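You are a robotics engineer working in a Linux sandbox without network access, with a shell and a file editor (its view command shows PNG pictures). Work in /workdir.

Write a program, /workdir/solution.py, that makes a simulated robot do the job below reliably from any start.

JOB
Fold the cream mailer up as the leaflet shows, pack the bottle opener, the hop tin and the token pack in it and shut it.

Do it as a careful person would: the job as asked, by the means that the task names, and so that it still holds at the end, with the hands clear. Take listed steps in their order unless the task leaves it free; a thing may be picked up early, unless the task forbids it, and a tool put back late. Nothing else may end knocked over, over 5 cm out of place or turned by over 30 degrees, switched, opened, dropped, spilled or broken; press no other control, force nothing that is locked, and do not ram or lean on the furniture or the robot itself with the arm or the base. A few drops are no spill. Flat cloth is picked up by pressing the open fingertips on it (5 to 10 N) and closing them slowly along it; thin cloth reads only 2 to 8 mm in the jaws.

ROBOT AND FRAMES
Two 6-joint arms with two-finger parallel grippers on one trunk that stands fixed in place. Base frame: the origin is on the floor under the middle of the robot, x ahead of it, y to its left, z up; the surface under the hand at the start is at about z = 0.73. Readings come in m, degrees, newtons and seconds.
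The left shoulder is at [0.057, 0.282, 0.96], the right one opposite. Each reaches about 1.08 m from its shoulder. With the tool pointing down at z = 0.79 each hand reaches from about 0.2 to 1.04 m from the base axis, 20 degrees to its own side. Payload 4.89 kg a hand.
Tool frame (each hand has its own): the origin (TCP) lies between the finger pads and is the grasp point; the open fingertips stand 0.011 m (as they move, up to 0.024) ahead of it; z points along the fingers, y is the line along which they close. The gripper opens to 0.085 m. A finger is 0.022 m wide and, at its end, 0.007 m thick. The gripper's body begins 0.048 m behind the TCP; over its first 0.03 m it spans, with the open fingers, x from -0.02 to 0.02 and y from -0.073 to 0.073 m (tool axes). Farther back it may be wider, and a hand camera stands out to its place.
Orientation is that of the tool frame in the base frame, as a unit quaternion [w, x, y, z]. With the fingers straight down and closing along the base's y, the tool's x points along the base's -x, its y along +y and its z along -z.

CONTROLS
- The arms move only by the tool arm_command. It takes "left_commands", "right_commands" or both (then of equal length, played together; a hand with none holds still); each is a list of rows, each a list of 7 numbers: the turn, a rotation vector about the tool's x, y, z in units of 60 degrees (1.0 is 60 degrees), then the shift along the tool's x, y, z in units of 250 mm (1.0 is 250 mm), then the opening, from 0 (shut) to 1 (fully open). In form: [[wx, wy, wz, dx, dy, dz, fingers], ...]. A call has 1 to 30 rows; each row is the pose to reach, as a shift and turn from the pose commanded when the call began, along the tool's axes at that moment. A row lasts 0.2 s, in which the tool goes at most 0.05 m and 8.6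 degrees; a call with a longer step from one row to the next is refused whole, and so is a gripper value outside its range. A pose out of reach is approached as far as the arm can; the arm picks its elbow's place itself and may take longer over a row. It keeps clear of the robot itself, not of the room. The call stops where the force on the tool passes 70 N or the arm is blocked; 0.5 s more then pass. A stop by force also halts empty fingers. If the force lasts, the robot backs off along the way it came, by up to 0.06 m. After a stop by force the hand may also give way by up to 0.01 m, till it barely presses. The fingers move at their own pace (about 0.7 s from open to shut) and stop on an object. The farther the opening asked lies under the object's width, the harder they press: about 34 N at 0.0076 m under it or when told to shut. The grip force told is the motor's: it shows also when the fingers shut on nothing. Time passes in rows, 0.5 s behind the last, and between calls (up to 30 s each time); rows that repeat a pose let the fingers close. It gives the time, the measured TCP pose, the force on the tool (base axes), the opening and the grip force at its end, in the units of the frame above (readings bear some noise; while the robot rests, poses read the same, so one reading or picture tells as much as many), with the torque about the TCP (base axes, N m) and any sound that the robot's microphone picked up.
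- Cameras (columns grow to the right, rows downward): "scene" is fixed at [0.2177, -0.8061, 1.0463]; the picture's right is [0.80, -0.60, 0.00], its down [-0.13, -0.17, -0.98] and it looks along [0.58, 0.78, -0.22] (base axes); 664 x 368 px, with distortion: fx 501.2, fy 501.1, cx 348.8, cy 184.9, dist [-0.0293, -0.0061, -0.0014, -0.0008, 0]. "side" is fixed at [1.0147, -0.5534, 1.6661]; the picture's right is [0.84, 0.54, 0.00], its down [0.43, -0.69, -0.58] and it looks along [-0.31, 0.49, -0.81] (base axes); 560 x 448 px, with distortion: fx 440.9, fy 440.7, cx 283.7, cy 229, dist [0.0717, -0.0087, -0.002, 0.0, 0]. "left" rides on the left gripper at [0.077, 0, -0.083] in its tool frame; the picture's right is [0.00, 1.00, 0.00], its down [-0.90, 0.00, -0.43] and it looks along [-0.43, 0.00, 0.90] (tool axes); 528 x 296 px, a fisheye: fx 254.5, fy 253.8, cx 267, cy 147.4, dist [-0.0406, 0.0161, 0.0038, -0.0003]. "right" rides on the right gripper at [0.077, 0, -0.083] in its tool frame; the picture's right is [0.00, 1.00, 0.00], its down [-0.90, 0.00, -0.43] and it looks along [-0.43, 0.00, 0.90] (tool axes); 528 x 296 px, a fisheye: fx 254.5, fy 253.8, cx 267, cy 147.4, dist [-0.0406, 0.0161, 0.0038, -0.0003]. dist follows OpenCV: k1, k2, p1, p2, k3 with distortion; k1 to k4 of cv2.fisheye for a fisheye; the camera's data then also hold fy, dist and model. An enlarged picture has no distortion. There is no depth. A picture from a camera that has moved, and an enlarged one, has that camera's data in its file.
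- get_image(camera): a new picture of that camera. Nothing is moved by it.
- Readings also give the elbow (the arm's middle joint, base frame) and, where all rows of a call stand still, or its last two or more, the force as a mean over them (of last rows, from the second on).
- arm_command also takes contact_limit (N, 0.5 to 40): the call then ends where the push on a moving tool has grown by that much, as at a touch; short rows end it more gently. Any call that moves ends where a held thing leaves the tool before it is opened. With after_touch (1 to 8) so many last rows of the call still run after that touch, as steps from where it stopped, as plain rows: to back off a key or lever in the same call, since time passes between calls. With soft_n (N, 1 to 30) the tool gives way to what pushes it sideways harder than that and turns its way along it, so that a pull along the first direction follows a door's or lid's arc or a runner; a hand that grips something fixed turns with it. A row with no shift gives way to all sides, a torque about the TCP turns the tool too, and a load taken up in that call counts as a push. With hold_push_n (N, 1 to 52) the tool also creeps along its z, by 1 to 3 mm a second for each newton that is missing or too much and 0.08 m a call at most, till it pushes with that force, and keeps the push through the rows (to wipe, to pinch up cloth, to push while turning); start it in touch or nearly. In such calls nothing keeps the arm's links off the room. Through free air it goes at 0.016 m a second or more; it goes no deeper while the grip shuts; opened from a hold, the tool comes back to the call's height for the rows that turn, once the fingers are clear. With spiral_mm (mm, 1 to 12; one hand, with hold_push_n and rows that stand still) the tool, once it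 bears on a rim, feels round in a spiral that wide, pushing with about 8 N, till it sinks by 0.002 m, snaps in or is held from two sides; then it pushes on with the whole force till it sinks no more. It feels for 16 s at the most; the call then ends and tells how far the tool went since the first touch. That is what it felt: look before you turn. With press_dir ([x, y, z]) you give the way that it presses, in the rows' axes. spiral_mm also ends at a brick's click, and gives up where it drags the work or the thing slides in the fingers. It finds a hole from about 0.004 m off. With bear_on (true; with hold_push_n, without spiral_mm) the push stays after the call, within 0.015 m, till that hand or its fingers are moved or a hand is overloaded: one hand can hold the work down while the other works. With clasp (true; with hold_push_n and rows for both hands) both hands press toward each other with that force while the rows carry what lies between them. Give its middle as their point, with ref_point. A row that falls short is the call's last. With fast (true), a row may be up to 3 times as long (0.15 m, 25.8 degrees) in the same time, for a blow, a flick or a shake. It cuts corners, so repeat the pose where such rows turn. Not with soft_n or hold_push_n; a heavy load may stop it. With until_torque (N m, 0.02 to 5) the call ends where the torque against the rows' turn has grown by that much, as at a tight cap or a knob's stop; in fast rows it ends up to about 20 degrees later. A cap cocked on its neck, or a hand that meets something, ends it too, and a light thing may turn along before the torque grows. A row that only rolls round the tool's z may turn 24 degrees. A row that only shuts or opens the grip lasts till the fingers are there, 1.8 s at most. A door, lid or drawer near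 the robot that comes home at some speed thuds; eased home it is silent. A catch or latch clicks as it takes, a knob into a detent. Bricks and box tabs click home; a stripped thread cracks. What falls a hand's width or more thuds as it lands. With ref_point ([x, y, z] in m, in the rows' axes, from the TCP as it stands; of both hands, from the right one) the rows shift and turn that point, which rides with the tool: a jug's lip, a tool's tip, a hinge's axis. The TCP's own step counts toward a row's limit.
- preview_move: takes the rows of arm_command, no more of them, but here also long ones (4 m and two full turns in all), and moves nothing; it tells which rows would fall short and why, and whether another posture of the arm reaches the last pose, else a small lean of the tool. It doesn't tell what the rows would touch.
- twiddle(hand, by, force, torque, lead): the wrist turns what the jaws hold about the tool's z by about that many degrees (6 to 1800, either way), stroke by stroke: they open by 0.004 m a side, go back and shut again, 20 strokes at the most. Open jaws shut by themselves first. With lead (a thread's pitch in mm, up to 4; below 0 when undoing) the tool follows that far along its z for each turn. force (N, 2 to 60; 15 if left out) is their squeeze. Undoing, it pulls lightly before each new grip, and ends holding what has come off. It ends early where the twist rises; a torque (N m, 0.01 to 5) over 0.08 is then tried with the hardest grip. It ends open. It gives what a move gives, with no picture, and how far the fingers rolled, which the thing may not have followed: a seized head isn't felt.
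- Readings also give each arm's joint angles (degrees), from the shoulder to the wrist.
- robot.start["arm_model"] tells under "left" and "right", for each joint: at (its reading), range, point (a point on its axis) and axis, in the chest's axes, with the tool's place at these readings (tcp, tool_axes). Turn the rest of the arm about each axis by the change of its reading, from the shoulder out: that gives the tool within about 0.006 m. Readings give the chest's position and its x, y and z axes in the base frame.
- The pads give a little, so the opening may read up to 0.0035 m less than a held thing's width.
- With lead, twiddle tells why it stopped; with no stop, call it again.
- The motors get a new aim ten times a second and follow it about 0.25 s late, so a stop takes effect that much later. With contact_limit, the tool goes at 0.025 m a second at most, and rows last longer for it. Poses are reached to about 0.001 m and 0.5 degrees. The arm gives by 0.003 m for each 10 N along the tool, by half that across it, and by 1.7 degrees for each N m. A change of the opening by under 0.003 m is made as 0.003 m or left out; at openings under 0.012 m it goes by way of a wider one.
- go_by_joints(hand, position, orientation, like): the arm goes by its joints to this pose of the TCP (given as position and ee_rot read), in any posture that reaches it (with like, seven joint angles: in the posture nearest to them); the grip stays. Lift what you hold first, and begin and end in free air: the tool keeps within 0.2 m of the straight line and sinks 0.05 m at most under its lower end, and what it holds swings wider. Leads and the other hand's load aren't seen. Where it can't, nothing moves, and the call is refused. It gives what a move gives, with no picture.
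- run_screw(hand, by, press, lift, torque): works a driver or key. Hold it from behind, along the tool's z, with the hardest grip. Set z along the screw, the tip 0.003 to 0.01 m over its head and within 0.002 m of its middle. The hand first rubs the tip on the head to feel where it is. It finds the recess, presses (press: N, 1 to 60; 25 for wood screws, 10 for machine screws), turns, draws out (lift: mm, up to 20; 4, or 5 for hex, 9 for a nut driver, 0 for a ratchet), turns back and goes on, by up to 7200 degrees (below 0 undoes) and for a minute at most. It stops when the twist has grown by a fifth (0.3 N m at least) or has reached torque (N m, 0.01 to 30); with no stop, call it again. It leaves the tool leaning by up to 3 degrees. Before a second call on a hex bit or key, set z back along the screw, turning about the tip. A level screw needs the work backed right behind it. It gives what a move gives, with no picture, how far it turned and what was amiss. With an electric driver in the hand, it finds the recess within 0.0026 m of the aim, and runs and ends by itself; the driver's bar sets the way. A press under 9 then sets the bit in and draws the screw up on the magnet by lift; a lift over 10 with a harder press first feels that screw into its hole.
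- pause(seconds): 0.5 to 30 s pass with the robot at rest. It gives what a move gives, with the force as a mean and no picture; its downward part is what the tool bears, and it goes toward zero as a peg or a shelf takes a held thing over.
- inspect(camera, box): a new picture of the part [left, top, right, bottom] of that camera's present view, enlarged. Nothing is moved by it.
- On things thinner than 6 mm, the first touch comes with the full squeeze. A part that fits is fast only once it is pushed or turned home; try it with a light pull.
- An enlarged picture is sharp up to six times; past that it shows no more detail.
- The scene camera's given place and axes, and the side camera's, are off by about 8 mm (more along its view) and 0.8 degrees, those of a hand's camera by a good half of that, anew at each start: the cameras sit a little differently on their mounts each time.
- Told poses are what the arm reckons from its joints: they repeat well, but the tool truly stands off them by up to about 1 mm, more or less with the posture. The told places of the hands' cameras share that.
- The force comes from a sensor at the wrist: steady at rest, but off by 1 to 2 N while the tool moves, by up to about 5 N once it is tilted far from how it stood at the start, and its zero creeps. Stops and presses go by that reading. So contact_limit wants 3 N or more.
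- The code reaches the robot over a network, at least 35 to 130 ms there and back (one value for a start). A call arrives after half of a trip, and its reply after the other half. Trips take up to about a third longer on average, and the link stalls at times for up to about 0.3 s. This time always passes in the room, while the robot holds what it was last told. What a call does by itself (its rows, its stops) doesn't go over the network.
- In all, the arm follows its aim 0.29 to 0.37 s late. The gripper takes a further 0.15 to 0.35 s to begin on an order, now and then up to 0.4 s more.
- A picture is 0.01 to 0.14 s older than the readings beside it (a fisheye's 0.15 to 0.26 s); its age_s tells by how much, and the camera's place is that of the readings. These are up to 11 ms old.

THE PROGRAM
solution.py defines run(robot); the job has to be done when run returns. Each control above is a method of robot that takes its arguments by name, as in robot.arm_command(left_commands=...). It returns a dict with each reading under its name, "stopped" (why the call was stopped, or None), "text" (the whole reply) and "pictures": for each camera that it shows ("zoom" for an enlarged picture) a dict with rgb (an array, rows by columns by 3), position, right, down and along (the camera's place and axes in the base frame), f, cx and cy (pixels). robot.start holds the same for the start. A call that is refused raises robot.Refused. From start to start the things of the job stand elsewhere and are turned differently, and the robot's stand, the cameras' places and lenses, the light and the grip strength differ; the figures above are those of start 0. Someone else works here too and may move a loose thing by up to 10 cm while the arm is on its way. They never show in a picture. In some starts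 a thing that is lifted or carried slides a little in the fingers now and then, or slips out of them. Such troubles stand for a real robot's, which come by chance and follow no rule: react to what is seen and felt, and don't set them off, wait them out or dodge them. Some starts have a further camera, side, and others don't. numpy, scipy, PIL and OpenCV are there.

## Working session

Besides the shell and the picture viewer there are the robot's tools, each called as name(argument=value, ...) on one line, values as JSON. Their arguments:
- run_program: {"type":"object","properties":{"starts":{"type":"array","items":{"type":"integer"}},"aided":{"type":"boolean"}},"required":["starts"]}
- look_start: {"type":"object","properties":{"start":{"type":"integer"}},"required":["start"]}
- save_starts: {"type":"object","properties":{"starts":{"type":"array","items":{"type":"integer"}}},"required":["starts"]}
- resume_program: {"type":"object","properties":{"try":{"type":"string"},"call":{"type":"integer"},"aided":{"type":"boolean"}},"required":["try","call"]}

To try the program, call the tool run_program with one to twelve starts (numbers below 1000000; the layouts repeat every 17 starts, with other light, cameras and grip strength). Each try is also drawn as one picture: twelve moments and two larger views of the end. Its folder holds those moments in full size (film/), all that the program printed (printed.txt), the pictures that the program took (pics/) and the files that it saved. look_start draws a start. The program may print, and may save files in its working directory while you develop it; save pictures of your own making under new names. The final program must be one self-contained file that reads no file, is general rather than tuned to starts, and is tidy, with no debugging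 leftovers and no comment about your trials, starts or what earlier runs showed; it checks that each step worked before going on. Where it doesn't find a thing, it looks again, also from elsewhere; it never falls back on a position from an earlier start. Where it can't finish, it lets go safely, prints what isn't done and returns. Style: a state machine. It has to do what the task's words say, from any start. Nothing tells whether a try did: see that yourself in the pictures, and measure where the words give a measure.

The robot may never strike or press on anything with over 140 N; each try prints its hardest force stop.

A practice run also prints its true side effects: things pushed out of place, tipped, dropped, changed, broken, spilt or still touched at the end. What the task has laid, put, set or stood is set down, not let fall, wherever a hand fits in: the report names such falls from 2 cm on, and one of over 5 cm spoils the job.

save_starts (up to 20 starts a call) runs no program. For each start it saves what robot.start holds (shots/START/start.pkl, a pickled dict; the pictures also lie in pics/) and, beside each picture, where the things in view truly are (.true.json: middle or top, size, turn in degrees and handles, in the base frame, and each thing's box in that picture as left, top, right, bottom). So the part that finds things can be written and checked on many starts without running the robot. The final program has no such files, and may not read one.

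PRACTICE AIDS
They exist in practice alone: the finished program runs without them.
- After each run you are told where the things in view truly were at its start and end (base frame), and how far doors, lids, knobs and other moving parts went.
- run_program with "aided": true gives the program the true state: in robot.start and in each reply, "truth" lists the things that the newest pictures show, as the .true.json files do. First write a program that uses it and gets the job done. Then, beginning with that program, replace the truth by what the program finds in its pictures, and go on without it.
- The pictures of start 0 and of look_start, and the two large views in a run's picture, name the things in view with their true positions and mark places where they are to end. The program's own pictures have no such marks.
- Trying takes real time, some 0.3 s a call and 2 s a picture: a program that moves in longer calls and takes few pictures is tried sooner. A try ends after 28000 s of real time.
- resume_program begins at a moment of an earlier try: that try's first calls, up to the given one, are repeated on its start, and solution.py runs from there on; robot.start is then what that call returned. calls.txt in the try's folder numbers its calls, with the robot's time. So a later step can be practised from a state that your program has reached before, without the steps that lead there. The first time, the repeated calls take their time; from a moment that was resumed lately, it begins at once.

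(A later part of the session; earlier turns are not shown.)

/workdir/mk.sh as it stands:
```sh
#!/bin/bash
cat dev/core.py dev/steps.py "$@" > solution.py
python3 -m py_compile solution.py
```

run_program(starts=[170,172,174,179,180,183,185,186], aided=true)

```text
start 170: the program ran to its end; ended at 484 s after 261 calls; force stops 1, the hardest at 70 N; side effects: none; picture: runs/029_start170/film.png
truly, at the start (base frame, m): cream mailer middle [0.806, -0.091, 0.731], turned 43.0 degrees; bottle opener middle [0.862, 0.229, 0.739], turned -94.0 degrees; cream mailer inside top [0.803, -0.088, 0.733], turned 43.0 degrees; hop tin middle [0.66, 0.359, 0.739], turned -175.0 degrees; token pack middle [0.735, -0.421, 0.739], turned 179.0 degrees; cream mailer left front ear middle [0.774, -0.245, 0.731], turned to -0.0 degrees (shut 90.0, open 0.0); cream mailer left inner wall middle [0.656, -0.229, 0.731], turned to 0.0 degrees (shut 90.0, open 0.0); cream mailer left wall top middle [0.681, -0.206, 0.731], turned to 0.0 degrees (shut 90.0, open 0.0); cream mailer left outer wall middle [0.707, -0.183, 0.731], turned to 0.0 degrees (shut 90.0, open 0.0); cream mailer tuck flap middle [0.622, 0.109, 0.731], turned to -0.0 degrees (shut 90.0, open 0.0); cream mailer right lid wing middle [0.766, 0.123, 0.731], turned to 0.0 degrees (shut 90.0, open 0.0); cream mailer left back ear middle [0.65, -0.11, 0.731], turned to 0.0 degrees (shut 90.0, open 0.0); cream mailer front wall middle [0.869, -0.16, 0.731], turned to 0.0 degrees (shut 90.0, open 0.0); cream mailer lid middle [0.681, 0.045, 0.731], turned to -0.0 degrees (shut 90.0, open 0.0); cream mailer back wall middle [0.743, -0.023, 0.731], turned to -0.0 degrees (shut 90.0, open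 0.0); cream mailer left lid wing middle [0.596, -0.033, 0.731], turned to 0.0 degrees (shut 90.0, open 0.0)
truly, at the end (base frame, m): cream mailer middle [0.615, 0.003, 0.731], turned -90.0 degrees; bottle opener middle [0.87, 0.254, 0.739], turned -95.0 degrees; cream mailer inside top [0.619, 0.003, 0.733], turned -90.0 degrees; hop tin middle [0.753, 0.426, 0.739], turned -173.0 degrees; token pack middle [0.735, -0.421, 0.739], turned 179.0 degrees; cream mailer left lid wing middle [0.677, 0.119, 0.855], turned to 0.8 degrees (shut 90.0, open 0.0); cream mailer right lid wing middle [0.678, -0.112, 0.855], turned to 0.1 degrees (shut 90.0, open 0.0); cream mailer left wall top middle [0.615, 0.103, 0.794], turned to 92.3 degrees (shut 90.0, open 0.0); cream mailer right wall top middle [0.615, -0.097, 0.795], turned to 82.4 degrees (shut 90.0, open 0.0); cream mailer tuck flap middle [0.678, 0.003, 0.942], turned to 0.3 degrees (shut 90.0, open 0.0); cream mailer left front ear middle [0.58, 0.103, 0.762], turned to 89.5 degrees (shut 90.0, open 0.0); cream mailer right front ear middle [0.581, -0.097, 0.762], turned to 89.5 degrees (shut 90.0, open 0.0); cream mailer left outer wall middle [0.615, 0.107, 0.763], turned to 89.6 degrees (shut 90.0, open 0.0); cream mailer left inner wall middle [0.615, 0.1, 0.763], turned to 87.0 degrees (shut 90.0, open 0.0); cream mailer right outer wall middle [0.615, -0.1, 0.763], turned to 89.6 degrees (shut 90.0, open 0.0); cream mailer right inner wall middle [0.615, -0.093, 0.764], turned to 96.9 degrees (shut 90.0, open 0.0)
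truly, parts that move: cream mailer left front ear turns from 90 (shut) to 0 (open) degrees: -0 at the start, -13 to 141 on the way, 89.5 at the end; cream mailer left inner wall turns from 90 (shut) to 0 (open) degrees: 0 at the start, 0 to 108.9 on the way, 87 at the end; cream mailer left wall top turns from 90 (shut) to 0 (open) degrees: 0 at the start, -1 to 99.1 on the way, 92.3 at the end; cream mailer left outer wall turns from 90 (shut) to 0 (open) degrees: 0 at the start, 0 to 90.4 on the way, 89.6 at the end; cream mailer tuck flap turns from 90 (shut) to 0 (open) degrees: -0 at the start, -0 to 0.3 on the way, 0.3 at the end; cream mailer right lid wing turns from 90 (shut) to 0 (open) degrees: 0 at the start, 0 to 0.1 on the way, 0.1 at the end; cream mailer left back ear turns from 90 (shut) to 0 (open) degrees: 0 at the start, -49.3 to 144.4 on the way, 89.5 at the end; cream mailer front wall turns from 90 (shut) to 0 (open) degrees: 0 at the start, 0 to 141.1 on the way, 89.2 at the end
clear_away ['hop tin']: the jaws missed it
align_blank []: stopped in row 15 (left hand): the force on the tool passed its limit at 70 N (the readings are from after the stop); the commanded pose is now the measured one
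roll_side_wall [-1]: the tabs did not click home
roll_side_wall [-1]: the tabs did not click home
roll_side_wall [-1]: the tabs did not click home
Not done: folding the mailer, packing the bottle opener, packing the token pack, packing the hop tin, shutting the lid

start 172: the program ran to its end; ended at 72 s after 47 calls; force stops 0; side effects: none; picture: runs/029_start172/film.png
truly, at the start (base frame, m): cream mailer middle [0.74, 0.153, 0.731], turned 63.0 degrees; bottle opener middle [0.65, 0.462, 0.739], turned -67.0 degrees; cream mailer inside top [0.736, 0.155, 0.733], turned 63.0 degrees; hop tin middle [0.837, 0.443, 0.739], turned -170.0 degrees; token pack middle [0.97, -0.199, 0.739], turned -109.0 degrees; cream mailer left inner wall middle [0.649, -0.03, 0.731], turned to 0.0 degrees (shut 90.0, open 0.0); cream mailer left wall top middle [0.664, 0.001, 0.731], turned to 0.0 degrees (shut 90.0, open 0.0); cream mailer left outer wall middle [0.68, 0.032, 0.731], turned to 0.0 degrees (shut 90.0, open 0.0); cream mailer left front ear middle [0.765, -0.002, 0.731], turned to -0.0 degrees (shut 90.0, open 0.0); cream mailer left back ear middle [0.601, 0.08, 0.731], turned to 0.0 degrees (shut 90.0, open 0.0); cream mailer tuck flap middle [0.496, 0.275, 0.731], turned to -0.0 degrees (shut 90.0, open 0.0); cream mailer right lid wing middle [0.626, 0.339, 0.731], turned to 0.0 degrees (shut 90.0, open 0.0); cream mailer lid middle [0.575, 0.235, 0.731], turned to -0.0 degrees (shut 90.0, open 0.0); cream mailer left lid wing middle [0.523, 0.133, 0.731], turned to 0.0 degrees (shut 90.0, open 0.0); cream mailer right back ear middle [0.715, 0.308, 0.731], turned to 0.0 degrees (shut 90.0, open 0.0); cream mailer front wall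 middle [0.823, 0.112, 0.731], turned to 0.0 degrees (shut 90.0, open 0.0)
truly, at the end (base frame, m): cream mailer middle [0.74, 0.153, 0.731], turned 63.0 degrees; bottle opener middle [0.735, 0.45, 0.739], turned -70.0 degrees; cream mailer inside top [0.736, 0.155, 0.733], turned 63.0 degrees; hop tin middle [0.837, 0.443, 0.739], turned -170.0 degrees; token pack middle [0.97, -0.199, 0.739], turned -109.0 degrees; cream mailer right lid wing middle [0.626, 0.339, 0.731], turned to 0.0 degrees (shut 90.0, open 0.0); cream mailer left wall top middle [0.664, 0.001, 0.731], turned to 0.0 degrees (shut 90.0, open 0.0); cream mailer left inner wall middle [0.649, -0.03, 0.731], turned to 0.0 degrees (shut 90.0, open 0.0); cream mailer left outer wall middle [0.68, 0.032, 0.731], turned to 0.0 degrees (shut 90.0, open 0.0); cream mailer right back ear middle [0.715, 0.308, 0.731], turned to 0.0 degrees (shut 90.0, open 0.0); cream mailer left back ear middle [0.601, 0.08, 0.731], turned to 0.0 degrees (shut 90.0, open 0.0); cream mailer lid middle [0.575, 0.235, 0.731], turned to -0.0 degrees (shut 90.0, open 0.0); cream mailer left front ear middle [0.765, -0.002, 0.731], turned to -0.0 degrees (shut 90.0, open 0.0); cream mailer back wall middle [0.657, 0.195, 0.731], turned to -0.0 degrees (shut 90.0, open 0.0); cream mailer tuck flap middle [0.496, 0.275, 0.731], turned to -0.0 degrees (shut 90.0, open 0.0); cream mailer left lid wing middle [0.523, 0.133, 0.731], turned to 0.0 degrees (shut 90.0, open 0.0)
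truly, parts that move: cream mailer left inner wall turns from 90 (shut) to 0 (open) degrees: 0 at the start, 0 to 0 on the way, 0 at the end; cream mailer left wall top turns from 90 (shut) to 0 (open) degrees: 0 at the start, 0 to 0 on the way, 0 at the end; cream mailer left outer wall turns from 90 (shut) to 0 (open) degrees: 0 at the start, 0 to 0 on the way, 0 at the end; cream mailer left front ear turns from 90 (shut) to 0 (open) degrees: -0 at the start, -0 to -0 on the way, -0 at the end; cream mailer left back ear turns from 90 (shut) to 0 (open) degrees: 0 at the start, 0 to 0 on the way, 0 at the end; cream mailer tuck flap turns from 90 (shut) to 0 (open) degrees: -0 at the start, -0 to -0 on the way, -0 at the end; cream mailer right lid wing turns from 90 (shut) to 0 (open) degrees: 0 at the start, 0 to 0 on the way, 0 at the end; cream mailer lid turns from 90 (shut) to 0 (open) degrees: -0 at the start, -0 to -0 on the way, -0 at the end
clear_away ['bottle opener']: the jaws missed it
clear_away ['token pack']: a pose was out of reach
retreat: a pose was out of reach
clear_away ['token pack']: a pose was out of reach
retreat: a pose was out of reach
clear_away ['token pack']: a pose was out of reach
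retreat: a pose was out of reach
clear_away ['token pack']: a pose was out of reach
retreat: a pose was out of reach
clear_away ['token pack']: a pose was out of reach
retreat: a pose was out of reach
Not done: folding the mailer, packing the bottle opener, packing the token pack, packing the hop tin, shutting the lid

start 174: the program ran to its end; ended at 79 s after 61 calls; force stops 0; side effects: none; picture: runs/029_start174/film.png
truly, at the start (base frame, m): cream mailer middle [0.79, 0.266, 0.731], turned 152.0 degrees; bottle opener middle [0.807, 0.569, 0.739], turned -4.0 degrees; cream mailer inside top [0.788, 0.263, 0.733], turned 152.0 degrees; hop tin middle [0.845, 0.476, 0.739], turned 173.0 degrees; token pack middle [0.887, -0.203, 0.739], turned 37.0 degrees; cream mailer right inner wall middle [0.609, 0.361, 0.731], turned to 0.0 degrees (shut 90.0, open 0.0); cream mailer tuck flap middle [0.664, 0.025, 0.731], turned to -0.0 degrees (shut 90.0, open 0.0); cream mailer right wall top middle [0.639, 0.345, 0.731], turned to 0.0 degrees (shut 90.0, open 0.0); cream mailer right front ear middle [0.719, 0.407, 0.731], turned to -0.0 degrees (shut 90.0, open 0.0); cream mailer right outer wall middle [0.67, 0.329, 0.731], turned to 0.0 degrees (shut 90.0, open 0.0); cream mailer lid middle [0.704, 0.103, 0.731], turned to -0.0 degrees (shut 90.0, open 0.0); cream mailer right lid wing middle [0.601, 0.155, 0.731], turned to 0.0 degrees (shut 90.0, open 0.0); cream mailer right back ear middle [0.634, 0.244, 0.731], turned to 0.0 degrees (shut 90.0, open 0.0); cream mailer left lid wing middle [0.806, 0.049, 0.731], turned to 0.0 degrees (shut 90.0, open 0.0); cream mailer front wall middle [0.833, 0.349, 0.731], turned to 0.0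 degrees (shut 90.0, open 0.0); cream mailer back wall middle [0.746, 0.184, 0.731], turned to -0.0 degrees (shut 90.0, open 0.0)
truly, at the end (base frame, m): cream mailer middle [0.79, 0.266, 0.731], turned 152.0 degrees; bottle opener middle [0.807, 0.569, 0.739], turned -4.0 degrees; cream mailer inside top [0.788, 0.263, 0.733], turned 152.0 degrees; hop tin middle [0.845, 0.476, 0.739], turned 173.0 degrees; token pack middle [0.882, -0.357, 0.739], turned 37.0 degrees; cream mailer right front ear middle [0.719, 0.407, 0.731], turned to -0.0 degrees (shut 90.0, open 0.0); cream mailer lid middle [0.704, 0.103, 0.731], turned to -0.0 degrees (shut 90.0, open 0.0); cream mailer tuck flap middle [0.664, 0.025, 0.731], turned to -0.0 degrees (shut 90.0, open 0.0); cream mailer right outer wall middle [0.67, 0.329, 0.731], turned to 0.0 degrees (shut 90.0, open 0.0); cream mailer right wall top middle [0.639, 0.345, 0.731], turned to 0.0 degrees (shut 90.0, open 0.0); cream mailer left lid wing middle [0.806, 0.049, 0.731], turned to 0.0 degrees (shut 90.0, open 0.0); cream mailer right inner wall middle [0.609, 0.361, 0.731], turned to 0.0 degrees (shut 90.0, open 0.0); cream mailer back wall middle [0.746, 0.184, 0.731], turned to -0.0 degrees (shut 90.0, open 0.0); cream mailer front wall middle [0.833, 0.349, 0.731], turned to 0.0 degrees (shut 90.0, open 0.0); cream mailer right lid wing middle [0.601, 0.155, 0.731], turned to 0.0 degrees (shut 90.0, open 0.0); cream mailer left back ear middle [0.86, 0.126, 0.731], turned to 0.0 degrees (shut 90.0, open 0.0)
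truly, parts that move: cream mailer right inner wall turns from 90 (shut) to 0 (open) degrees: 0 at the start, 0 to 0 on the way, 0 at the end; cream mailer tuck flap turns from 90 (shut) to 0 (open) degrees: -0 at the start, -0 to -0 on the way, -0 at the end; cream mailer right wall top turns from 90 (shut) to 0 (open) degrees: 0 at the start, 0 to 0 on the way, 0 at the end; cream mailer right front ear turns from 90 (shut) to 0 (open) degrees: -0 at the start, -0 to -0 on the way, -0 at the end; cream mailer right outer wall turns from 90 (shut) to 0 (open) degrees: 0 at the start, 0 to 0 on the way, 0 at the end; cream mailer lid turns from 90 (shut) to 0 (open) degrees: -0 at the start, -0 to -0 on the way, -0 at the end; cream mailer right lid wing turns from 90 (shut) to 0 (open) degrees: 0 at the start, 0 to 0 on the way, 0 at the end; cream mailer right back ear turns from 90 (shut) to 0 (open) degrees: 0 at the start, 0 to 0 on the way, 0 at the end
align_blank []: a pose was out of reach
retreat: a pose was out of reach
align_blank []: a pose was out of reach
retreat: a pose was out of reach
align_blank []: a pose was out of reach
retreat: a pose was out of reach
align_blank []: a pose was out of reach
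retreat: a pose was out of reach
align_blank []: a pose was out of reach
retreat: a pose was out of reach
align_blank []: a pose was out of reach
retreat: a pose was out of reach
align_blank []: a pose was out of reach
retreat: a pose was out of reach
Not done: folding the mailer, packing the bottle opener, packing the token pack, packing the hop tin, shutting the lid

start 179: the program ran to its end; ended at 216 s after 120 calls; force stops 2, the hardest at 70 N; side effects: none; picture: runs/029_start179/film.png
truly, at the start (base frame, m): cream mailer middle [0.646, -0.054, 0.731], turned 3.0 degrees; bottle opener middle [0.512, 0.429, 0.739], turned -170.0 degrees; cream mailer inside top [0.646, -0.05, 0.733], turned 3.0 degrees; hop tin middle [0.666, 0.356, 0.739], turned -137.0 degrees; token pack middle [0.504, -0.274, 0.739], turned 120.0 degrees; cream mailer tuck flap middle [0.631, 0.217, 0.731], turned to -0.0 degrees (shut 90.0, open 0.0); cream mailer left front ear middle [0.524, -0.153, 0.731], turned to -0.0 degrees (shut 90.0, open 0.0); cream mailer left lid wing middle [0.52, 0.124, 0.731], turned to 0.0 degrees (shut 90.0, open 0.0); cream mailer left outer wall middle [0.511, -0.062, 0.731], turned to 0.0 degrees (shut 90.0, open 0.0); cream mailer lid middle [0.636, 0.13, 0.731], turned to -0.0 degrees (shut 90.0, open 0.0); cream mailer front wall middle [0.651, -0.147, 0.731], turned to 0.0 degrees (shut 90.0, open 0.0); cream mailer left wall top middle [0.476, -0.064, 0.731], turned to 0.0 degrees (shut 90.0, open 0.0); cream mailer left inner wall middle [0.442, -0.066, 0.731], turned to 0.0 degrees (shut 90.0, open 0.0); leaflet middle [0.857, 0.316, 0.863], turned -83.0 degrees; cream mailer left back ear middle [0.514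, 0.03, 0.731], turned to 0.0 degrees (shut 90.0, open 0.0); cream mailer right lid wing middle [0.751, 0.137, 0.731], turned to 0.0 degrees (shut 90.0, open 0.0)
truly, at the end (base frame, m): cream mailer middle [0.478, -0.007, 0.732], turned -86.0 degrees; bottle opener middle [0.533, 0.479, 0.739], turned -170.0 degrees; cream mailer inside top [0.482, -0.007, 0.733], turned -86.0 degrees; hop tin middle [0.666, 0.356, 0.739], turned -137.0 degrees; token pack middle [0.638, -0.356, 0.739], turned 120.0 degrees; cream mailer left lid wing middle [0.525, 0.112, 0.855], turned to 0.9 degrees (shut 90.0, open 0.0); cream mailer right lid wing middle [0.541, -0.118, 0.855], turned to 0.1 degrees (shut 90.0, open 0.0); cream mailer tuck flap middle [0.528, -0.004, 0.942], turned to 0.3 degrees (shut 90.0, open 0.0); cream mailer right front ear middle [0.414, -0.139, 0.76], turned to -1.0 degrees (shut 90.0, open 0.0); cream mailer left front ear middle [0.397, 0.115, 0.76], turned to -0.5 degrees (shut 90.0, open 0.0); cream mailer lid middle [0.533, -0.003, 0.854], turned to 1.1 degrees (shut 90.0, open 0.0); cream mailer left wall top middle [0.466, 0.162, 0.731], turned to -0.0 degrees (shut 90.0, open 0.0); cream mailer left back ear middle [0.542, 0.122, 0.762], turned to -26.9 degrees (shut 90.0, open 0.0); cream mailer left inner wall middle [0.464, 0.197, 0.732], turned to 1.2 degrees (shut 90.0, open 0.0); cream mailer left outer wall middle [0.469, 0.128, 0.732], turned to -0.0 degrees (shut 90.0, open 0.0); cream mailer right wall top middle [0.49, -0.177, 0.732], turned to 0.4 degrees (shut 90.0, open 0.0)
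truly, parts that move: cream mailer tuck flap turns from 90 (shut) to 0 (open) degrees: -0 at the start, -0 to 0.3 on the way, 0.3 at the end; cream mailer left front ear turns from 90 (shut) to 0 (open) degrees: -0 at the start, -1.1 to -0 on the way, -0.5 at the end; cream mailer left lid wing turns from 90 (shut) to 0 (open) degrees: 0 at the start, 0 to 0.9 on the way, 0.9 at the end; cream mailer left outer wall turns from 90 (shut) to 0 (open) degrees: 0 at the start, -0.1 to 2.2 on the way, -0 at the end; cream mailer lid turns from 90 (shut) to 0 (open) degrees: -0 at the start, -0.1 to 7.5 on the way, 1.1 at the end; cream mailer front wall turns from 90 (shut) to 0 (open) degrees: 0 at the start, 0 to 133.8 on the way, 69 at the end; cream mailer left wall top turns from 90 (shut) to 0 (open) degrees: 0 at the start, 0 to 2.9 on the way, -0 at the end; cream mailer left inner wall turns from 90 (shut) to 0 (open) degrees: 0 at the start, 0 to 1.2 on the way, 1.2 at the end
align_blank []: stopped in row 20 (left hand): the force on the tool passed its limit at 70 N (the readings are from after the stop); the commanded pose is now the measured one
raise_front_wall []: stopped in row 14 (left hand): the force on the tool passed its limit at 70 N (the readings are from after the stop); the commanded pose is now the measured one
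fold_ears [-1]: a pose was out of reach
fold_ears [-1]: a pose was out of reach
fold_ears [-1]: a pose was out of reach
Not done: folding the mailer, packing the bottle opener, packing the token pack, packing the hop tin, shutting the lid

start 180: the program ran to its end; ended at 317 s after 197 calls; force stops 3, the hardest at 70 N; side effects: none; picture: runs/029_start180/film.png
truly, at the start (base frame, m): cream mailer middle [0.541, 0.013, 0.731], turned -143.0 degrees; bottle opener middle [0.64, 0.315, 0.739], turned 101.0 degrees; cream mailer inside top [0.544, 0.01, 0.733], turned -143.0 degrees; hop tin middle [0.412, 0.289, 0.739], turned 101.0 degrees; token pack middle [0.595, -0.328, 0.739], turned 28.0 degrees; cream mailer right lid wing middle [0.562, -0.205, 0.731], turned to 0.0 degrees (shut 90.0, open 0.0); cream mailer tuck flap middle [0.706, -0.204, 0.731], turned to -0.0 degrees (shut 90.0, open 0.0); cream mailer lid middle [0.653, -0.134, 0.731], turned to -0.0 degrees (shut 90.0, open 0.0); cream mailer right back ear middle [0.496, -0.137, 0.731], turned to 0.0 degrees (shut 90.0, open 0.0); cream mailer back wall middle [0.598, -0.061, 0.731], turned to -0.0 degrees (shut 90.0, open 0.0); leaflet middle [0.887, 0.227, 0.863], turned -91.0 degrees; cream mailer left lid wing middle [0.746, -0.065, 0.731], turned to 0.0 degrees (shut 90.0, open 0.0); cream mailer right outer wall middle [0.434, -0.069, 0.731], turned to 0.0 degrees (shut 90.0, open 0.0); cream mailer right wall top middle [0.406, -0.09, 0.731], turned to 0.0 degrees (shut 90.0, open 0.0); cream mailer right inner wall middle [0.379, -0.111, 0.731], turned to 0.0 degrees (shut 90.0, open 0.0); cream mailer left front ear middle [0.587, 0.163, 0.731],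 turned to -0.0 degrees (shut 90.0, open 0.0)
truly, at the end (base frame, m): cream mailer middle [0.442, -0.009, 0.732], turned -90.0 degrees; bottle opener middle [0.64, 0.315, 0.739], turned 101.0 degrees; cream mailer inside top [0.446, -0.009, 0.733], turned -90.0 degrees; hop tin middle [0.413, 0.45, 0.739], turned 100.0 degrees; token pack middle [0.597, -0.441, 0.739], turned 28.0 degrees; cream mailer left lid wing middle [0.499, 0.106, 0.855], turned to 0.9 degrees (shut 90.0, open 0.0); cream mailer right lid wing middle [0.498, -0.124, 0.855], turned to 0.1 degrees (shut 90.0, open 0.0); cream mailer tuck flap middle [0.495, -0.009, 0.942], turned to 0.2 degrees (shut 90.0, open 0.0); cream mailer left front ear middle [0.376, 0.119, 0.761], turned to -0.0 degrees (shut 90.0, open 0.0); cream mailer right front ear middle [0.375, -0.136, 0.761], turned to -0.5 degrees (shut 90.0, open 0.0); cream mailer lid middle [0.499, -0.009, 0.854], turned to -0.1 degrees (shut 90.0, open 0.0); cream mailer left wall top middle [0.442, 0.161, 0.732], turned to -0.2 degrees (shut 90.0, open 0.0); cream mailer right wall top middle [0.441, -0.179, 0.732], turned to 0.0 degrees (shut 90.0, open 0.0); cream mailer left inner wall middle [0.442, 0.195, 0.732], turned to 1.1 degrees (shut 90.0, open 0.0); cream mailer left outer wall middle [0.442, 0.126, 0.732], turned to 0.0 degrees (shut 90.0, open 0.0); cream mailer right outer wall middle [0.441, -0.144, 0.732], turned to 0.0 degrees (shut 90.0, open 0.0)
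truly, parts that move: cream mailer right lid wing turns from 90 (shut) to 0 (open) degrees: 0 at the start, 0 to 0.1 on the way, 0.1 at the end; cream mailer tuck flap turns from 90 (shut) to 0 (open) degrees: -0 at the start, -0 to 0.2 on the way, 0.2 at the end; cream mailer lid turns from 90 (shut) to 0 (open) degrees: -0 at the start, -0.7 to 7.8 on the way, -0.1 at the end; cream mailer right back ear turns from 90 (shut) to 0 (open) degrees: 0 at the start, -52.8 to 0.1 on the way, -27 at the end; cream mailer back wall turns from 90 (shut) to 0 (open) degrees: -0 at the start, -0.4 to 154.3 on the way, 92.2 at the end; cream mailer left lid wing turns from 90 (shut) to 0 (open) degrees: 0 at the start, 0 to 0.9 on the way, 0.9 at the end; cream mailer right outer wall turns from 90 (shut) to 0 (open) degrees: 0 at the start, 0 to 0 on the way, 0 at the end; cream mailer right wall top turns from 90 (shut) to 0 (open) degrees: 0 at the start, 0 to 0 on the way, 0 at the end
align_blank []: stopped in row 7 (right hand): the force on the tool passed its limit at 70 N (the readings are from after the stop); the commanded pose is now the measured one
align_blank []: stopped in row 6 (right hand): the force on the tool passed its limit at 70 N (the readings are from after the stop); the commanded pose is now the measured one
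align_blank []: stopped in row 3 (right hand): the force on the tool passed its limit at 70 N (the readings are from after the stop); the commanded pose is now the measured one
fold_ears [-1]: a pose was out of reach
fold_ears [-1]: a pose was out of reach
fold_ears [-1]: a pose was out of reach
Not done: folding the mailer, packing the bottle opener, packing the token pack, packing the hop tin, shutting the lid

start 183: the program ran to its end; ended at 369 s after 194 calls; force stops 0; side effects: none; picture: runs/029_start183/film.png
truly, at the start (base frame, m): cream mailer middle [0.636, -0.07, 0.731], turned -73.0 degrees; bottle opener middle [0.554, 0.347, 0.739], turned 25.0 degrees; cream mailer inside top [0.64, -0.069, 0.733], turned -73.0 degrees; hop tin middle [0.781, 0.19, 0.739], turned -6.0 degrees; token pack middle [0.689, -0.385, 0.739], turned -135.0 degrees; cream mailer left inner wall middle [0.578, 0.126, 0.731], turned to 0.0 degrees (shut 90.0, open 0.0); cream mailer right front ear middle [0.585, -0.218, 0.731], turned to -0.0 degrees (shut 90.0, open 0.0); cream mailer front wall middle [0.547, -0.096, 0.731], turned to 0.0 degrees (shut 90.0, open 0.0); cream mailer left wall top middle [0.588, 0.093, 0.731], turned to 0.0 degrees (shut 90.0, open 0.0); cream mailer left outer wall middle [0.598, 0.059, 0.731], turned to 0.0 degrees (shut 90.0, open 0.0); cream mailer right outer wall middle [0.675, -0.199, 0.731], turned to 0.0 degrees (shut 90.0, open 0.0); cream mailer left back ear middle [0.688, 0.078, 0.731], turned to 0.0 degrees (shut 90.0, open 0.0); cream mailer right wall top middle [0.685, -0.233, 0.731], turned to 0.0 degrees (shut 90.0, open 0.0); cream mailer right inner wall middle [0.694, -0.266, 0.731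], turned to 0.0 degrees (shut 90.0, open 0.0); cream mailer left front ear middle [0.512, 0.026, 0.731], turned to -0.0 degrees (shut 90.0, open 0.0); cream mailer left lid wing middle [0.781, 0.094, 0.731], turned to 0.0 degrees (shut 90.0, open 0.0)
truly, at the end (base frame, m): cream mailer middle [0.567, 0.008, 0.731], turned -90.0 degrees; bottle opener middle [0.554, 0.347, 0.739], turned 25.0 degrees; cream mailer inside top [0.571, 0.008, 0.733], turned -90.0 degrees; hop tin middle [0.781, 0.19, 0.739], turned -6.0 degrees; token pack middle [0.709, -0.386, 0.739], turned -135.0 degrees; cream mailer right lid wing middle [0.63, -0.107, 0.855], turned to 0.0 degrees (shut 90.0, open 0.0); cream mailer left lid wing middle [0.629, 0.124, 0.855], turned to 0.7 degrees (shut 90.0, open 0.0); cream mailer right wall top middle [0.567, -0.092, 0.795], turned to 80.3 degrees (shut 90.0, open 0.0); cream mailer tuck flap middle [0.63, 0.008, 0.942], turned to 0.4 degrees (shut 90.0, open 0.0); cream mailer left wall top middle [0.567, 0.108, 0.795], turned to 80.6 degrees (shut 90.0, open 0.0); cream mailer right front ear middle [0.533, -0.092, 0.762], turned to 89.5 degrees (shut 90.0, open 0.0); cream mailer left front ear middle [0.533, 0.108, 0.762], turned to 89.5 degrees (shut 90.0, open 0.0); cream mailer right outer wall middle [0.567, -0.095, 0.763], turned to 89.6 degrees (shut 90.0, open 0.0); cream mailer right inner wall middle [0.567, -0.088, 0.765], turned to 98.9 degrees (shut 90.0, open 0.0); cream mailer left outer wall middle [0.567, 0.112, 0.763], turned to 89.6 degrees (shut 90.0, open 0.0); cream mailer left inner wall middle [0.567, 0.104, 0.765], turned to 98.6 degrees (shut 90.0, open 0.0)
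truly, parts that move: cream mailer left inner wall turns from 90 (shut) to 0 (open) degrees: 0 at the start, 0 to 109.1 on the way, 98.6 at the end; cream mailer right front ear turns from 90 (shut) to 0 (open) degrees: -0 at the start, -9.2 to 149.5 on the way, 89.5 at the end; cream mailer front wall turns from 90 (shut) to 0 (open) degrees: 0 at the start, 0 to 139.3 on the way, 89.5 at the end; cream mailer left wall top turns from 90 (shut) to 0 (open) degrees: 0 at the start, -0.9 to 93 on the way, 80.6 at the end; cream mailer left outer wall turns from 90 (shut) to 0 (open) degrees: 0 at the start, -0.1 to 90.4 on the way, 89.6 at the end; cream mailer right outer wall turns from 90 (shut) to 0 (open) degrees: 0 at the start, -0.1 to 90.4 on the way, 89.6 at the end; cream mailer left back ear turns from 90 (shut) to 0 (open) degrees: 0 at the start, -48.5 to 142.5 on the way, 89.5 at the end; cream mailer right wall top turns from 90 (shut) to 0 (open) degrees: 0 at the start, 0 to 99.6 on the way, 80.3 at the end
roll_side_wall [-1]: the tabs did not click home
roll_side_wall [-1]: the tabs did not click home
roll_side_wall [-1]: the tabs did not click home
Not done: folding the mailer, packing the bottle opener, packing the token pack, packing the hop tin, shutting the lid

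start 185: the program ran to its end; ended at 423 s after 239 calls; force stops 0; side effects: none; picture: runs/029_start185/film.png
truly, at the start (base frame, m): cream mailer middle [0.585, -0.022, 0.731], turned -99.0 degrees; bottle opener middle [0.768, 0.25, 0.739], turned 153.0 degrees; cream mailer inside top [0.589, -0.023, 0.733], turned -99.0 degrees; hop tin middle [0.787, 0.351, 0.739], turned -169.0 degrees; token pack middle [0.737, -0.346, 0.739], turned 63.0 degrees; cream mailer left inner wall middle [0.619, 0.179, 0.731], turned to 0.0 degrees (shut 90.0, open 0.0); cream mailer left wall top middle [0.613, 0.145, 0.731], turned to 0.0 degrees (shut 90.0, open 0.0); cream mailer right wall top middle [0.557, -0.19, 0.731], turned to 0.0 degrees (shut 90.0, open 0.0); cream mailer right outer wall middle [0.563, -0.156, 0.731], turned to 0.0 degrees (shut 90.0, open 0.0); cream mailer right inner wall middle [0.552, -0.224, 0.731], turned to 0.0 degrees (shut 90.0, open 0.0); cream mailer right front ear middle [0.474, -0.133, 0.731], turned to -0.0 degrees (shut 90.0, open 0.0); cream mailer left outer wall middle [0.607, 0.111, 0.731], turned to 0.0 degrees (shut 90.0, open 0.0); cream mailer right back ear middle [0.655, -0.163, 0.731], turned to 0.0 degrees (shut 90.0, open 0.0); cream mailer left front ear middle [0.516, 0.118, 0.731], turned to -0.0 degrees (shut 90.0, open 0.0); cream mailer left back ear middle [0.696, 0.088, 0.731], turned to 0.0 degrees (shut 90.0, open 0.0); cream mailer front wall middle [0.494, -0.007, 0.731], turned to 0.0 degrees (shut 90.0, open 0.0)
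truly, at the end (base frame, m): cream mailer middle [0.574, -0.004, 0.731], turned -90.0 degrees; bottle opener middle [0.768, 0.25, 0.739], turned 153.0 degrees; cream mailer inside top [0.578, -0.004, 0.733], turned -90.0 degrees; hop tin middle [0.787, 0.351, 0.739], turned -169.0 degrees; token pack middle [0.735, -0.367, 0.739], turned 62.0 degrees; cream mailer right lid wing middle [0.636, -0.12, 0.855], turned to 0.1 degrees (shut 90.0, open 0.0); cream mailer left lid wing middle [0.635, 0.111, 0.855], turned to 1.3 degrees (shut 90.0, open 0.0); cream mailer right wall top middle [0.574, -0.104, 0.795], turned to 84.5 degrees (shut 90.0, open 0.0); cream mailer left wall top middle [0.574, 0.096, 0.795], turned to 81.3 degrees (shut 90.0, open 0.0); cream mailer tuck flap middle [0.636, -0.004, 0.942], turned to 0.3 degrees (shut 90.0, open 0.0); cream mailer right front ear middle [0.539, -0.104, 0.762], turned to 89.5 degrees (shut 90.0, open 0.0); cream mailer left front ear middle [0.539, 0.096, 0.762], turned to 89.5 degrees (shut 90.0, open 0.0); cream mailer right outer wall middle [0.574, -0.108, 0.763], turned to 89.6 degrees (shut 90.0, open 0.0); cream mailer left outer wall middle [0.574, 0.099, 0.763], turned to 89.6 degrees (shut 90.0, open 0.0); cream mailer right inner wall middle [0.574, -0.101, 0.764], turned to 94.8 degrees (shut 90.0, open 0.0); cream mailer left inner wall middle [0.574, 0.092, 0.765], turned to 98.0 degrees (shut 90.0, open 0.0)
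truly, parts that move: cream mailer left inner wall turns from 90 (shut) to 0 (open) degrees: 0 at the start, 0 to 109.5 on the way, 98 at the end; cream mailer left wall top turns from 90 (shut) to 0 (open) degrees: 0 at the start, -0.4 to 97.3 on the way, 81.3 at the end; cream mailer right wall top turns from 90 (shut) to 0 (open) degrees: 0 at the start, 0 to 99.6 on the way, 84.5 at the end; cream mailer right outer wall turns from 90 (shut) to 0 (open) degrees: 0 at the start, 0 to 90.4 on the way, 89.6 at the end; cream mailer right inner wall turns from 90 (shut) to 0 (open) degrees: 0 at the start, 0 to 102.7 on the way, 94.8 at the end; cream mailer right front ear turns from 90 (shut) to 0 (open) degrees: -0 at the start, -12.9 to 144.2 on the way, 89.5 at the end; cream mailer left outer wall turns from 90 (shut) to 0 (open) degrees: 0 at the start, -0.1 to 90.4 on the way, 89.6 at the end; cream mailer right back ear turns from 90 (shut) to 0 (open) degrees: 0 at the start, -42.2 to 144.1 on the way, 89.5 at the end
roll_side_wall [1]: the tabs did not click home
roll_side_wall [-1]: the tabs did not click home
roll_side_wall [-1]: the tabs did not click home
roll_side_wall [-1]: the tabs did not click home
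Not done: folding the mailer, packing the bottle opener, packing the token pack, packing the hop tin, shutting the lid

start 186: the program ran to its end; ended at 552 s after 285 calls; force stops 0; side effects: none; picture: runs/029_start186/film.png
truly, at the start (base frame, m): cream mailer middle [0.673, 0.059, 0.731], turned -61.0 degrees; bottle opener middle [0.698, 0.429, 0.739], turned -13.0 degrees; cream mailer inside top [0.677, 0.061, 0.733], turned -61.0 degrees; hop tin middle [0.848, 0.42, 0.739], turned -122.0 degrees; token pack middle [0.704, -0.313, 0.739], turned 86.0 degrees; cream mailer left inner wall middle [0.575, 0.238, 0.731], turned to 0.0 degrees (shut 90.0, open 0.0); cream mailer left wall top middle [0.592, 0.208, 0.731], turned to 0.0 degrees (shut 90.0, open 0.0); cream mailer left outer wall middle [0.608, 0.177, 0.731], turned to 0.0 degrees (shut 90.0, open 0.0); cream mailer left back ear middle [0.692, 0.215, 0.731], turned to 0.0 degrees (shut 90.0, open 0.0); cream mailer left front ear middle [0.532, 0.127, 0.731], turned to -0.0 degrees (shut 90.0, open 0.0); cream mailer right front ear middle [0.654, -0.097, 0.731], turned to -0.0 degrees (shut 90.0, open 0.0); cream mailer front wall middle [0.592, 0.014, 0.731], turned to 0.0 degrees (shut 90.0, open 0.0); cream mailer left lid wing middle [0.78, 0.249, 0.731], turned to 0.0 degrees (shut 90.0, open 0.0); cream mailer right outer wall middle [0.738, -0.059, 0.731], turned to 0.0 degrees (shut 90.0, open 0.0); cream mailer right wall top middle [0.755, -0.09, 0.731], turned to 0.0 degrees (shut 90.0, open 0.0); cream mailer right inner wall middle [0.771, -0.12, 0.731], turned to 0.0 degrees (shut 90.0, open 0.0)
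truly, at the end (base frame, m): cream mailer middle [0.617, 0.011, 0.731], turned -89.0 degrees; bottle opener middle [0.656, 0.013, 0.742], turned -89.0 degrees; cream mailer inside top [0.621, 0.011, 0.733], turned -89.0 degrees; hop tin middle [0.6, 0.048, 0.742], turned -120.0 degrees; token pack middle [0.598, -0.036, 0.742], turned 90.0 degrees; cream mailer left wall top middle [0.614, 0.111, 0.795], turned to 83.7 degrees (shut 90.0, open 0.0); cream mailer right wall top middle [0.619, -0.089, 0.795], turned to 82.8 degrees (shut 90.0, open 0.0); cream mailer left front ear middle [0.58, 0.11, 0.762], turned to 89.5 degrees (shut 90.0, open 0.0); cream mailer right front ear middle [0.585, -0.09, 0.762], turned to 89.5 degrees (shut 90.0, open 0.0); cream mailer left lid wing middle [0.615, 0.103, 0.769], turned to 91.0 degrees (shut 90.0, open 0.0); cream mailer left outer wall middle [0.614, 0.115, 0.763], turned to 89.6 degrees (shut 90.0, open 0.0); cream mailer left inner wall middle [0.615, 0.107, 0.764], turned to 95.6 degrees (shut 90.0, open 0.0); cream mailer right lid wing middle [0.619, -0.08, 0.769], turned to 92.0 degrees (shut 90.0, open 0.0); cream mailer right outer wall middle [0.619, -0.092, 0.763], turned to 89.6 degrees (shut 90.0, open 0.0); cream mailer right inner wall middle [0.619, -0.085, 0.764], turned to 96.5 degrees (shut 90.0, open 0.0); cream mailer left back ear middle [0.648, 0.112, 0.761], turned to 89.6 degrees (shut 90.0, open 0.0)
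truly, parts that move: cream mailer left inner wall turns from 90 (shut) to 0 (open) degrees: 0 at the start, 0 to 108.6 on the way, 95.6 at the end; cream mailer left wall top turns from 90 (shut) to 0 (open) degrees: 0 at the start, -0.3 to 99 on the way, 83.7 at the end; cream mailer left outer wall turns from 90 (shut) to 0 (open) degrees: 0 at the start, -0.1 to 90.4 on the way, 89.6 at the end; cream mailer left back ear turns from 90 (shut) to 0 (open) degrees: 0 at the start, -44.7 to 146.1 on the way, 89.6 at the end; cream mailer left front ear turns from 90 (shut) to 0 (open) degrees: -0 at the start, -10.1 to 143.7 on the way, 89.5 at the end; cream mailer right front ear turns from 90 (shut) to 0 (open) degrees: -0 at the start, -10.1 to 145.3 on the way, 89.5 at the end; cream mailer front wall turns from 90 (shut) to 0 (open) degrees: 0 at the start, 0 to 139.7 on the way, 89.2 at the end; cream mailer left lid wing turns from 90 (shut) to 0 (open) degrees: 0 at the start, 0 to 160.9 on the way, 91 at the end
The mailer is folded, packed and shut.
```

```bash
cd /workdir
for s in 170 179 180; do echo "== $s"; grep -B3 -A1 "passed its limit" runs/029_start$s/log.txt | grep -v "^##" | cut -c1-130 | head -12; done; for s in 172 174 179 180; do echo "== $s"; grep -m2 -B1 "meet\|short by\|reach" runs/029_start$s/log.txt | cut -c1-230; done
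```

```text
== 170
65 t96 align_blank:1095 |  | 699,-64,2,88 t0 | L0,0,0 R0,0,0 o0.0/0.0 
66 t97 align_blank:1096 |  | 699,-64,2,88 t0 | L0,0,0 R0,0,2 o0.0/0.0 
67 t98 align_blank:1099 |  | 699,-64,2,88 t0 | L-1,2,3 R1,-2,4 o0.0/0.0 
68 t101 align_blank:1100 |  | 647,-47,2,21 t0 | L0,0,0 R0,0,0 o0.0/0.0 stopped in row 15 (left hand): the force on the tool passed
69 t102 retreat:1033 |  | 648,-47,2,21 t0 | L0,0,0 R0,0,0 o0.0/0.0 
== 179
30 t40 align_blank:1095 |  | 646,-54,1,93 t0 | L0,0,0 R0,1,0 o0.0/0.0 
31 t41 align_blank:1096 |  | 646,-54,1,93 t0 | L0,0,0 R0,0,0 o0.0/0.0 stopped in row 1 (left hand): the force on the tool changed 
32 t42 align_blank:1099 |  | 646,-55,1,93 t0 | L-1,1,1 R1,0,1 o0.0/0.0 
33 t47 align_blank:1100 |  | 493,-17,2,14 t0 | L0,0,-1 R0,0,0 o0.0/0.0 stopped in row 20 (left hand): the force on the tool passed
34 t48 retreat:1033 |  | 494,-18,2,14 t0 | L0,0,0 R0,0,0 o0.0/0.0 
--
63 t90 raise_front_wall:1113 |  | 448,-5,1,-1 t0 | L0,0,2 R0,0,0 o0.0/0.0 
64 t92 raise_front_wall:1114 |  | 448,-5,1,-1 t0 | L-2,1,12 R0,0,0 o0.0/0.0 
65 t94 raise_front_wall:1115 | F=27 | 449,-6,1,-1 t0 | L-2,1,22 R-4,-1,-5 o0.0/0.0 
66 t98 raise_front_wall:1116 | F=134 | 455,-7,1,0 t0 | L-2,3,6 R0,0,1 o0.0/0.0 stopped in row 14 (left hand): the force on the too
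67 t99 retreat:1033 | F=69 | 479,-11,2,3 t0 | L0,0,0 R0,0,-1 o0.0/0.0 
== 180
44 t59 align_blank:1095 |  | 541,13,1,-53 t0 | L0,0,0 R0,0,0 o0.0/0.0 
45 t60 align_blank:1096 |  | 541,13,1,-53 t0 | L0,0,0 R0,0,0 o0.0/0.0 stopped in row 1 (right hand): the force on the tool changed
46 t61 align_blank:1099 |  | 541,13,1,-53 t0 | L0,2,3 R-1,-1,3 o0.0/0.0 
47 t63 align_blank:1100 |  | 503,-52,1,-44 t0 | L0,0,0 R0,-1,2 o0.0/0.0 stopped in row 7 (right hand): the force on the tool passe
48 t64 retreat:1033 |  | 504,-52,2,-44 t0 | L0,0,0 R0,0,0 o0.0/0.0 
--
55 t73 align_blank:1095 |  | 504,-52,2,-44 t0 | L0,0,0 R0,0,0 o0.0/0.0 
56 t74 align_blank:1096 |  | 504,-52,2,-44 t0 | L0,0,0 R0,0,0 o0.0/0.0 
57 t75 align_blank:1099 |  | 504,-52,2,-44 t0 | L0,1,2 R0,-1,3 o0.0/0.0 
58 t77 align_blank:1100 |  | 494,-67,2,-30 t0 | L0,0,0 R1,0,6 o0.0/0.0 stopped in row 6 (right hand): the force on the tool passed
59 t78 retreat:1033 |  | 494,-67,1,-30 t0 | L0,0,0 R0,0,0 o0.0/0.0 
--
== 172
=== 22 clear_away ('token pack',)
23 t34 spot:1258 |  | 740,153,1,153 t0 | L0,0,0 R0,0,0 o0.0/0.0 row 9 (row 9: joint 3 at its end (1 is at the shoulder); short by 0.034 m and 2.0 degrees)
##  clear_away ['token pack']: a pose was out of reach
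== 174
=== 26 align_blank ()
27 t38 align_blank:1090 |  | 790,266,1,-118 t0 | L0,0,1 R0,0,0 o0.0/0.0 row 4 (row 4: joint 3 at its end (1 is at the shoulder); short by 0.014 m and 2.0 degrees)
##  align_blank []: a pose was out of reach
== 179
=== 105 fold_ears (-1,)
106 t189 pinch:1160 |  | 478,-7,2,4 t0 | L1,0,0 R1,1,-1 o42.4/0.0 row 18 (row 18: the arm would meet the robot's body; short by 0.01 m and 5.0 degrees)
##  fold_ears [-1]: a pose was out of reach
== 180
=== 182 fold_ears (-1,)
183 t291 pinch:1160 |  | 442,-9,2,0 t0 | L0,0,1 R0,0,0 o41.6/0.0 row 17 (row 17: the arm would meet the robot's body; short by 0.006 m and 3.0 degrees)
##  fold_ears [-1]: a pose was out of reach
```

```bash
cd /workdir && for s in 170 183 185 186; do echo "== $s"; n=$(grep -n "for rolled in (135" runs/029_start$s/solution.py | cut -d: -f1); grep "roll_side_wall:\|=== .*roll_side\|did not" runs/029_start$s/log.txt | awk -v n=$n '{split($3,a,":"); if (a[2]+0>=n && a[2]+0<=n+8 || $1=="===") print}' | awk -F'|' '{print substr($1,1,14) $2 $4}' | awk '/===/{c++} c<=2' | cut -c1-120; done
```

```text
== 170
=== 166 roll_s
178 t342 roll_ iL=35  L0,0,2 R0,1,0 o46.9/2.8 
179 t344 roll_ iL=50  L0,-1,1 R0,1,-1 o36.0/2.8 
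180 t345 roll_ tL=95 iL=66  L0,-3,4 R0,3,0 o24.8/2.8 
181 t347 roll_ tL=70 iL=106  L0,5,4 R0,-3,0 o13.3/2.8 stopped in row 2 (left hand): the held thing left the tool; the co
182 t348 roll_   L0,2,7 R-1,-3,0 o13.3/2.8 
183 t349 roll_ iL=109  L0,2,13 R-1,-3,0 o9.1/2.8 
184 t350 roll_ tL=72  L-1,2,21 R0,-2,0 o9.1/2.8 
185 t352 roll_ tL=81 iL=99  L-2,2,27 R0,-3,0 o9.1/2.8 click, click
=== 195 roll_s
205 t388 roll_ iR=33  L-1,0,2 R0,0,3 o2.8/46.5 
206 t390 roll_ iR=50  L-1,2,0 R0,-2,0 o2.8/34.3 
207 t392 roll_ iR=63  L0,1,0 R0,0,5 o2.8/25.9 
208 t394 roll_ tR=70 iR=104  L0,-1,0 R-1,-1,9 o2.8/13.6 
209 t396 roll_ iR=109  L-1,2,0 R0,-3,9 o2.8/9.1 
210 t397 roll_   L0,2,0 R-2,-4,18 o2.8/9.1 
211 t398 roll_ tR=72  L0,2,0 R-5,-5,27 o2.8/9.1 
== 183
=== 84 roll_si
96 t215 roll_s tL=90 iL=44  L-1,0,2 R0,1,1 o46.9/2.7 
97 t217 roll_s tL=92 iL=58  L0,0,1 R0,0,1 o36.0/3.1 
98 t218 roll_s iL=70  L0,-3,2 R0,3,1 o25.2/3.1 
99 t220 roll_s tL=73 iL=100  L-3,-7,7 R1,8,-1 o16.0/3.1 
100 t222 roll_ tL=71 iL=109  L-2,-2,8 R0,4,0 o9.5/3.1 
101 t223 roll_ tL=80 iL=100  L-4,-2,15 R0,4,0 o9.5/3.1 
102 t224 roll_ B=87  L-1,-1,19 R0,4,0 o9.2/3.1 click, click
=== 112 roll_s
122 t258 roll_ iR=32  L-1,2,1 R0,0,2 o2.7/47.3 
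123 t259 roll_ iR=46  L-1,2,0 R0,-2,4 o2.7/36.7 
124 t260 roll_ iR=60  L0,1,0 R0,0,0 o2.7/27.2 stopped in row 2 (right hand): the held thing left the tool; the commanded
125 t261 roll_   L0,0,0 R-2,0,5 o2.7/26.9 
126 t263 roll_ tR=82 iR=85  L1,-5,0 R-4,5,11 o2.7/20.4 
127 t264 roll_   L1,-5,0 R-4,4,11 o2.7/20.1 
128 t265 roll_   L1,-5,-1 R-5,2,21 o2.7/20.1 
129 t266 roll_ iR=87  L1,-5,-1 R-5,2,25 o2.7/20.4 
== 185
=== 120 roll_s
132 t255 roll_ tL=94 iL=40  L0,-1,3 R0,1,0 o46.4/2.8 
133 t256 roll_ tL=96 iL=53  L0,-1,2 R0,1,0 o35.6/2.8 
134 t258 roll_ B=86 iL=64  L0,-3,5 R0,3,1 o25.6/2.8 
135 t259 roll_ tL=69 iL=110  L-1,0,11 R0,3,1 o10.4/2.8 
136 t261 roll_ tL=75 iL=105  L-1,0,8 R0,0,0 o9.2/2.8 
137 t262 roll_   L-3,0,19 R1,1,-1 o9.2/2.8 
138 t263 roll_   L-5,2,29 R2,1,-1 o9.2/2.8 
=== 144 roll_s
156 t295 roll_   L0,-1,0 R0,0,0 o46.4/2.8 
157 t296 roll_   L0,0,0 R0,0,0 o36.4/2.8 
158 t298 roll_   L0,0,1 R0,0,0 o24.4/2.8 
159 t299 roll_ tL=80 iL=99  L0,-1,1 R0,0,0 o10.4/2.8 click, click
160 t300 roll_   L0,0,1 R0,0,0 o9.2/2.8 
161 t301 roll_   L-3,0,12 R1,0,-1 o9.2/2.8 
162 t302 roll_   L-5,1,19 R1,0,0 o9.2/2.8 
== 186
=== 113 roll_s
125 t259 roll_ tL=98 iL=35  L0,0,2 R0,0,0 o46.4/2.7 
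126 t261 roll_ iL=49  L0,-1,1 R0,1,0 o36.9/2.7 
127 t263 roll_ iL=63  L-2,-2,3 R1,3,-1 o25.6/2.7 
128 t264 roll_ tL=82 iL=86  L-3,-7,9 R2,7,-1 o20.0/3.2 
129 t265 roll_ tL=72 iL=109  L-1,0,10 R0,1,0 o9.2/2.7 
130 t266 roll_ tL=79 iL=101  L-2,1,18 R1,1,0 o9.6/2.7 
131 t268 roll_ B=87 tL=81 iL=100  L-4,1,23 R1,1,-1 o9.2/2.7 click, click
=== 141 roll_s
151 t303 roll_ iR=34  L0,0,0 R-1,0,2 o2.7/46.7 
152 t304 roll_ iR=49  L0,0,0 R0,1,2 o3.2/36.0 
153 t306 roll_ iR=63  L0,-3,0 R-1,2,5 o3.2/25.6 
154 t308 roll_ tR=74 iR=98  L1,-7,-2 R0,6,7 o3.2/15.9 
155 t310 roll_ tR=72 iR=108  L0,-4,-1 R0,1,10 o2.7/9.2 
156 t311 roll_ tR=81 iR=100  L1,-4,-1 R-5,0,17 o2.7/9.2 click, click
157 t313 roll_   L1,-4,-1 R-3,1,19 o2.7/9.2 
```

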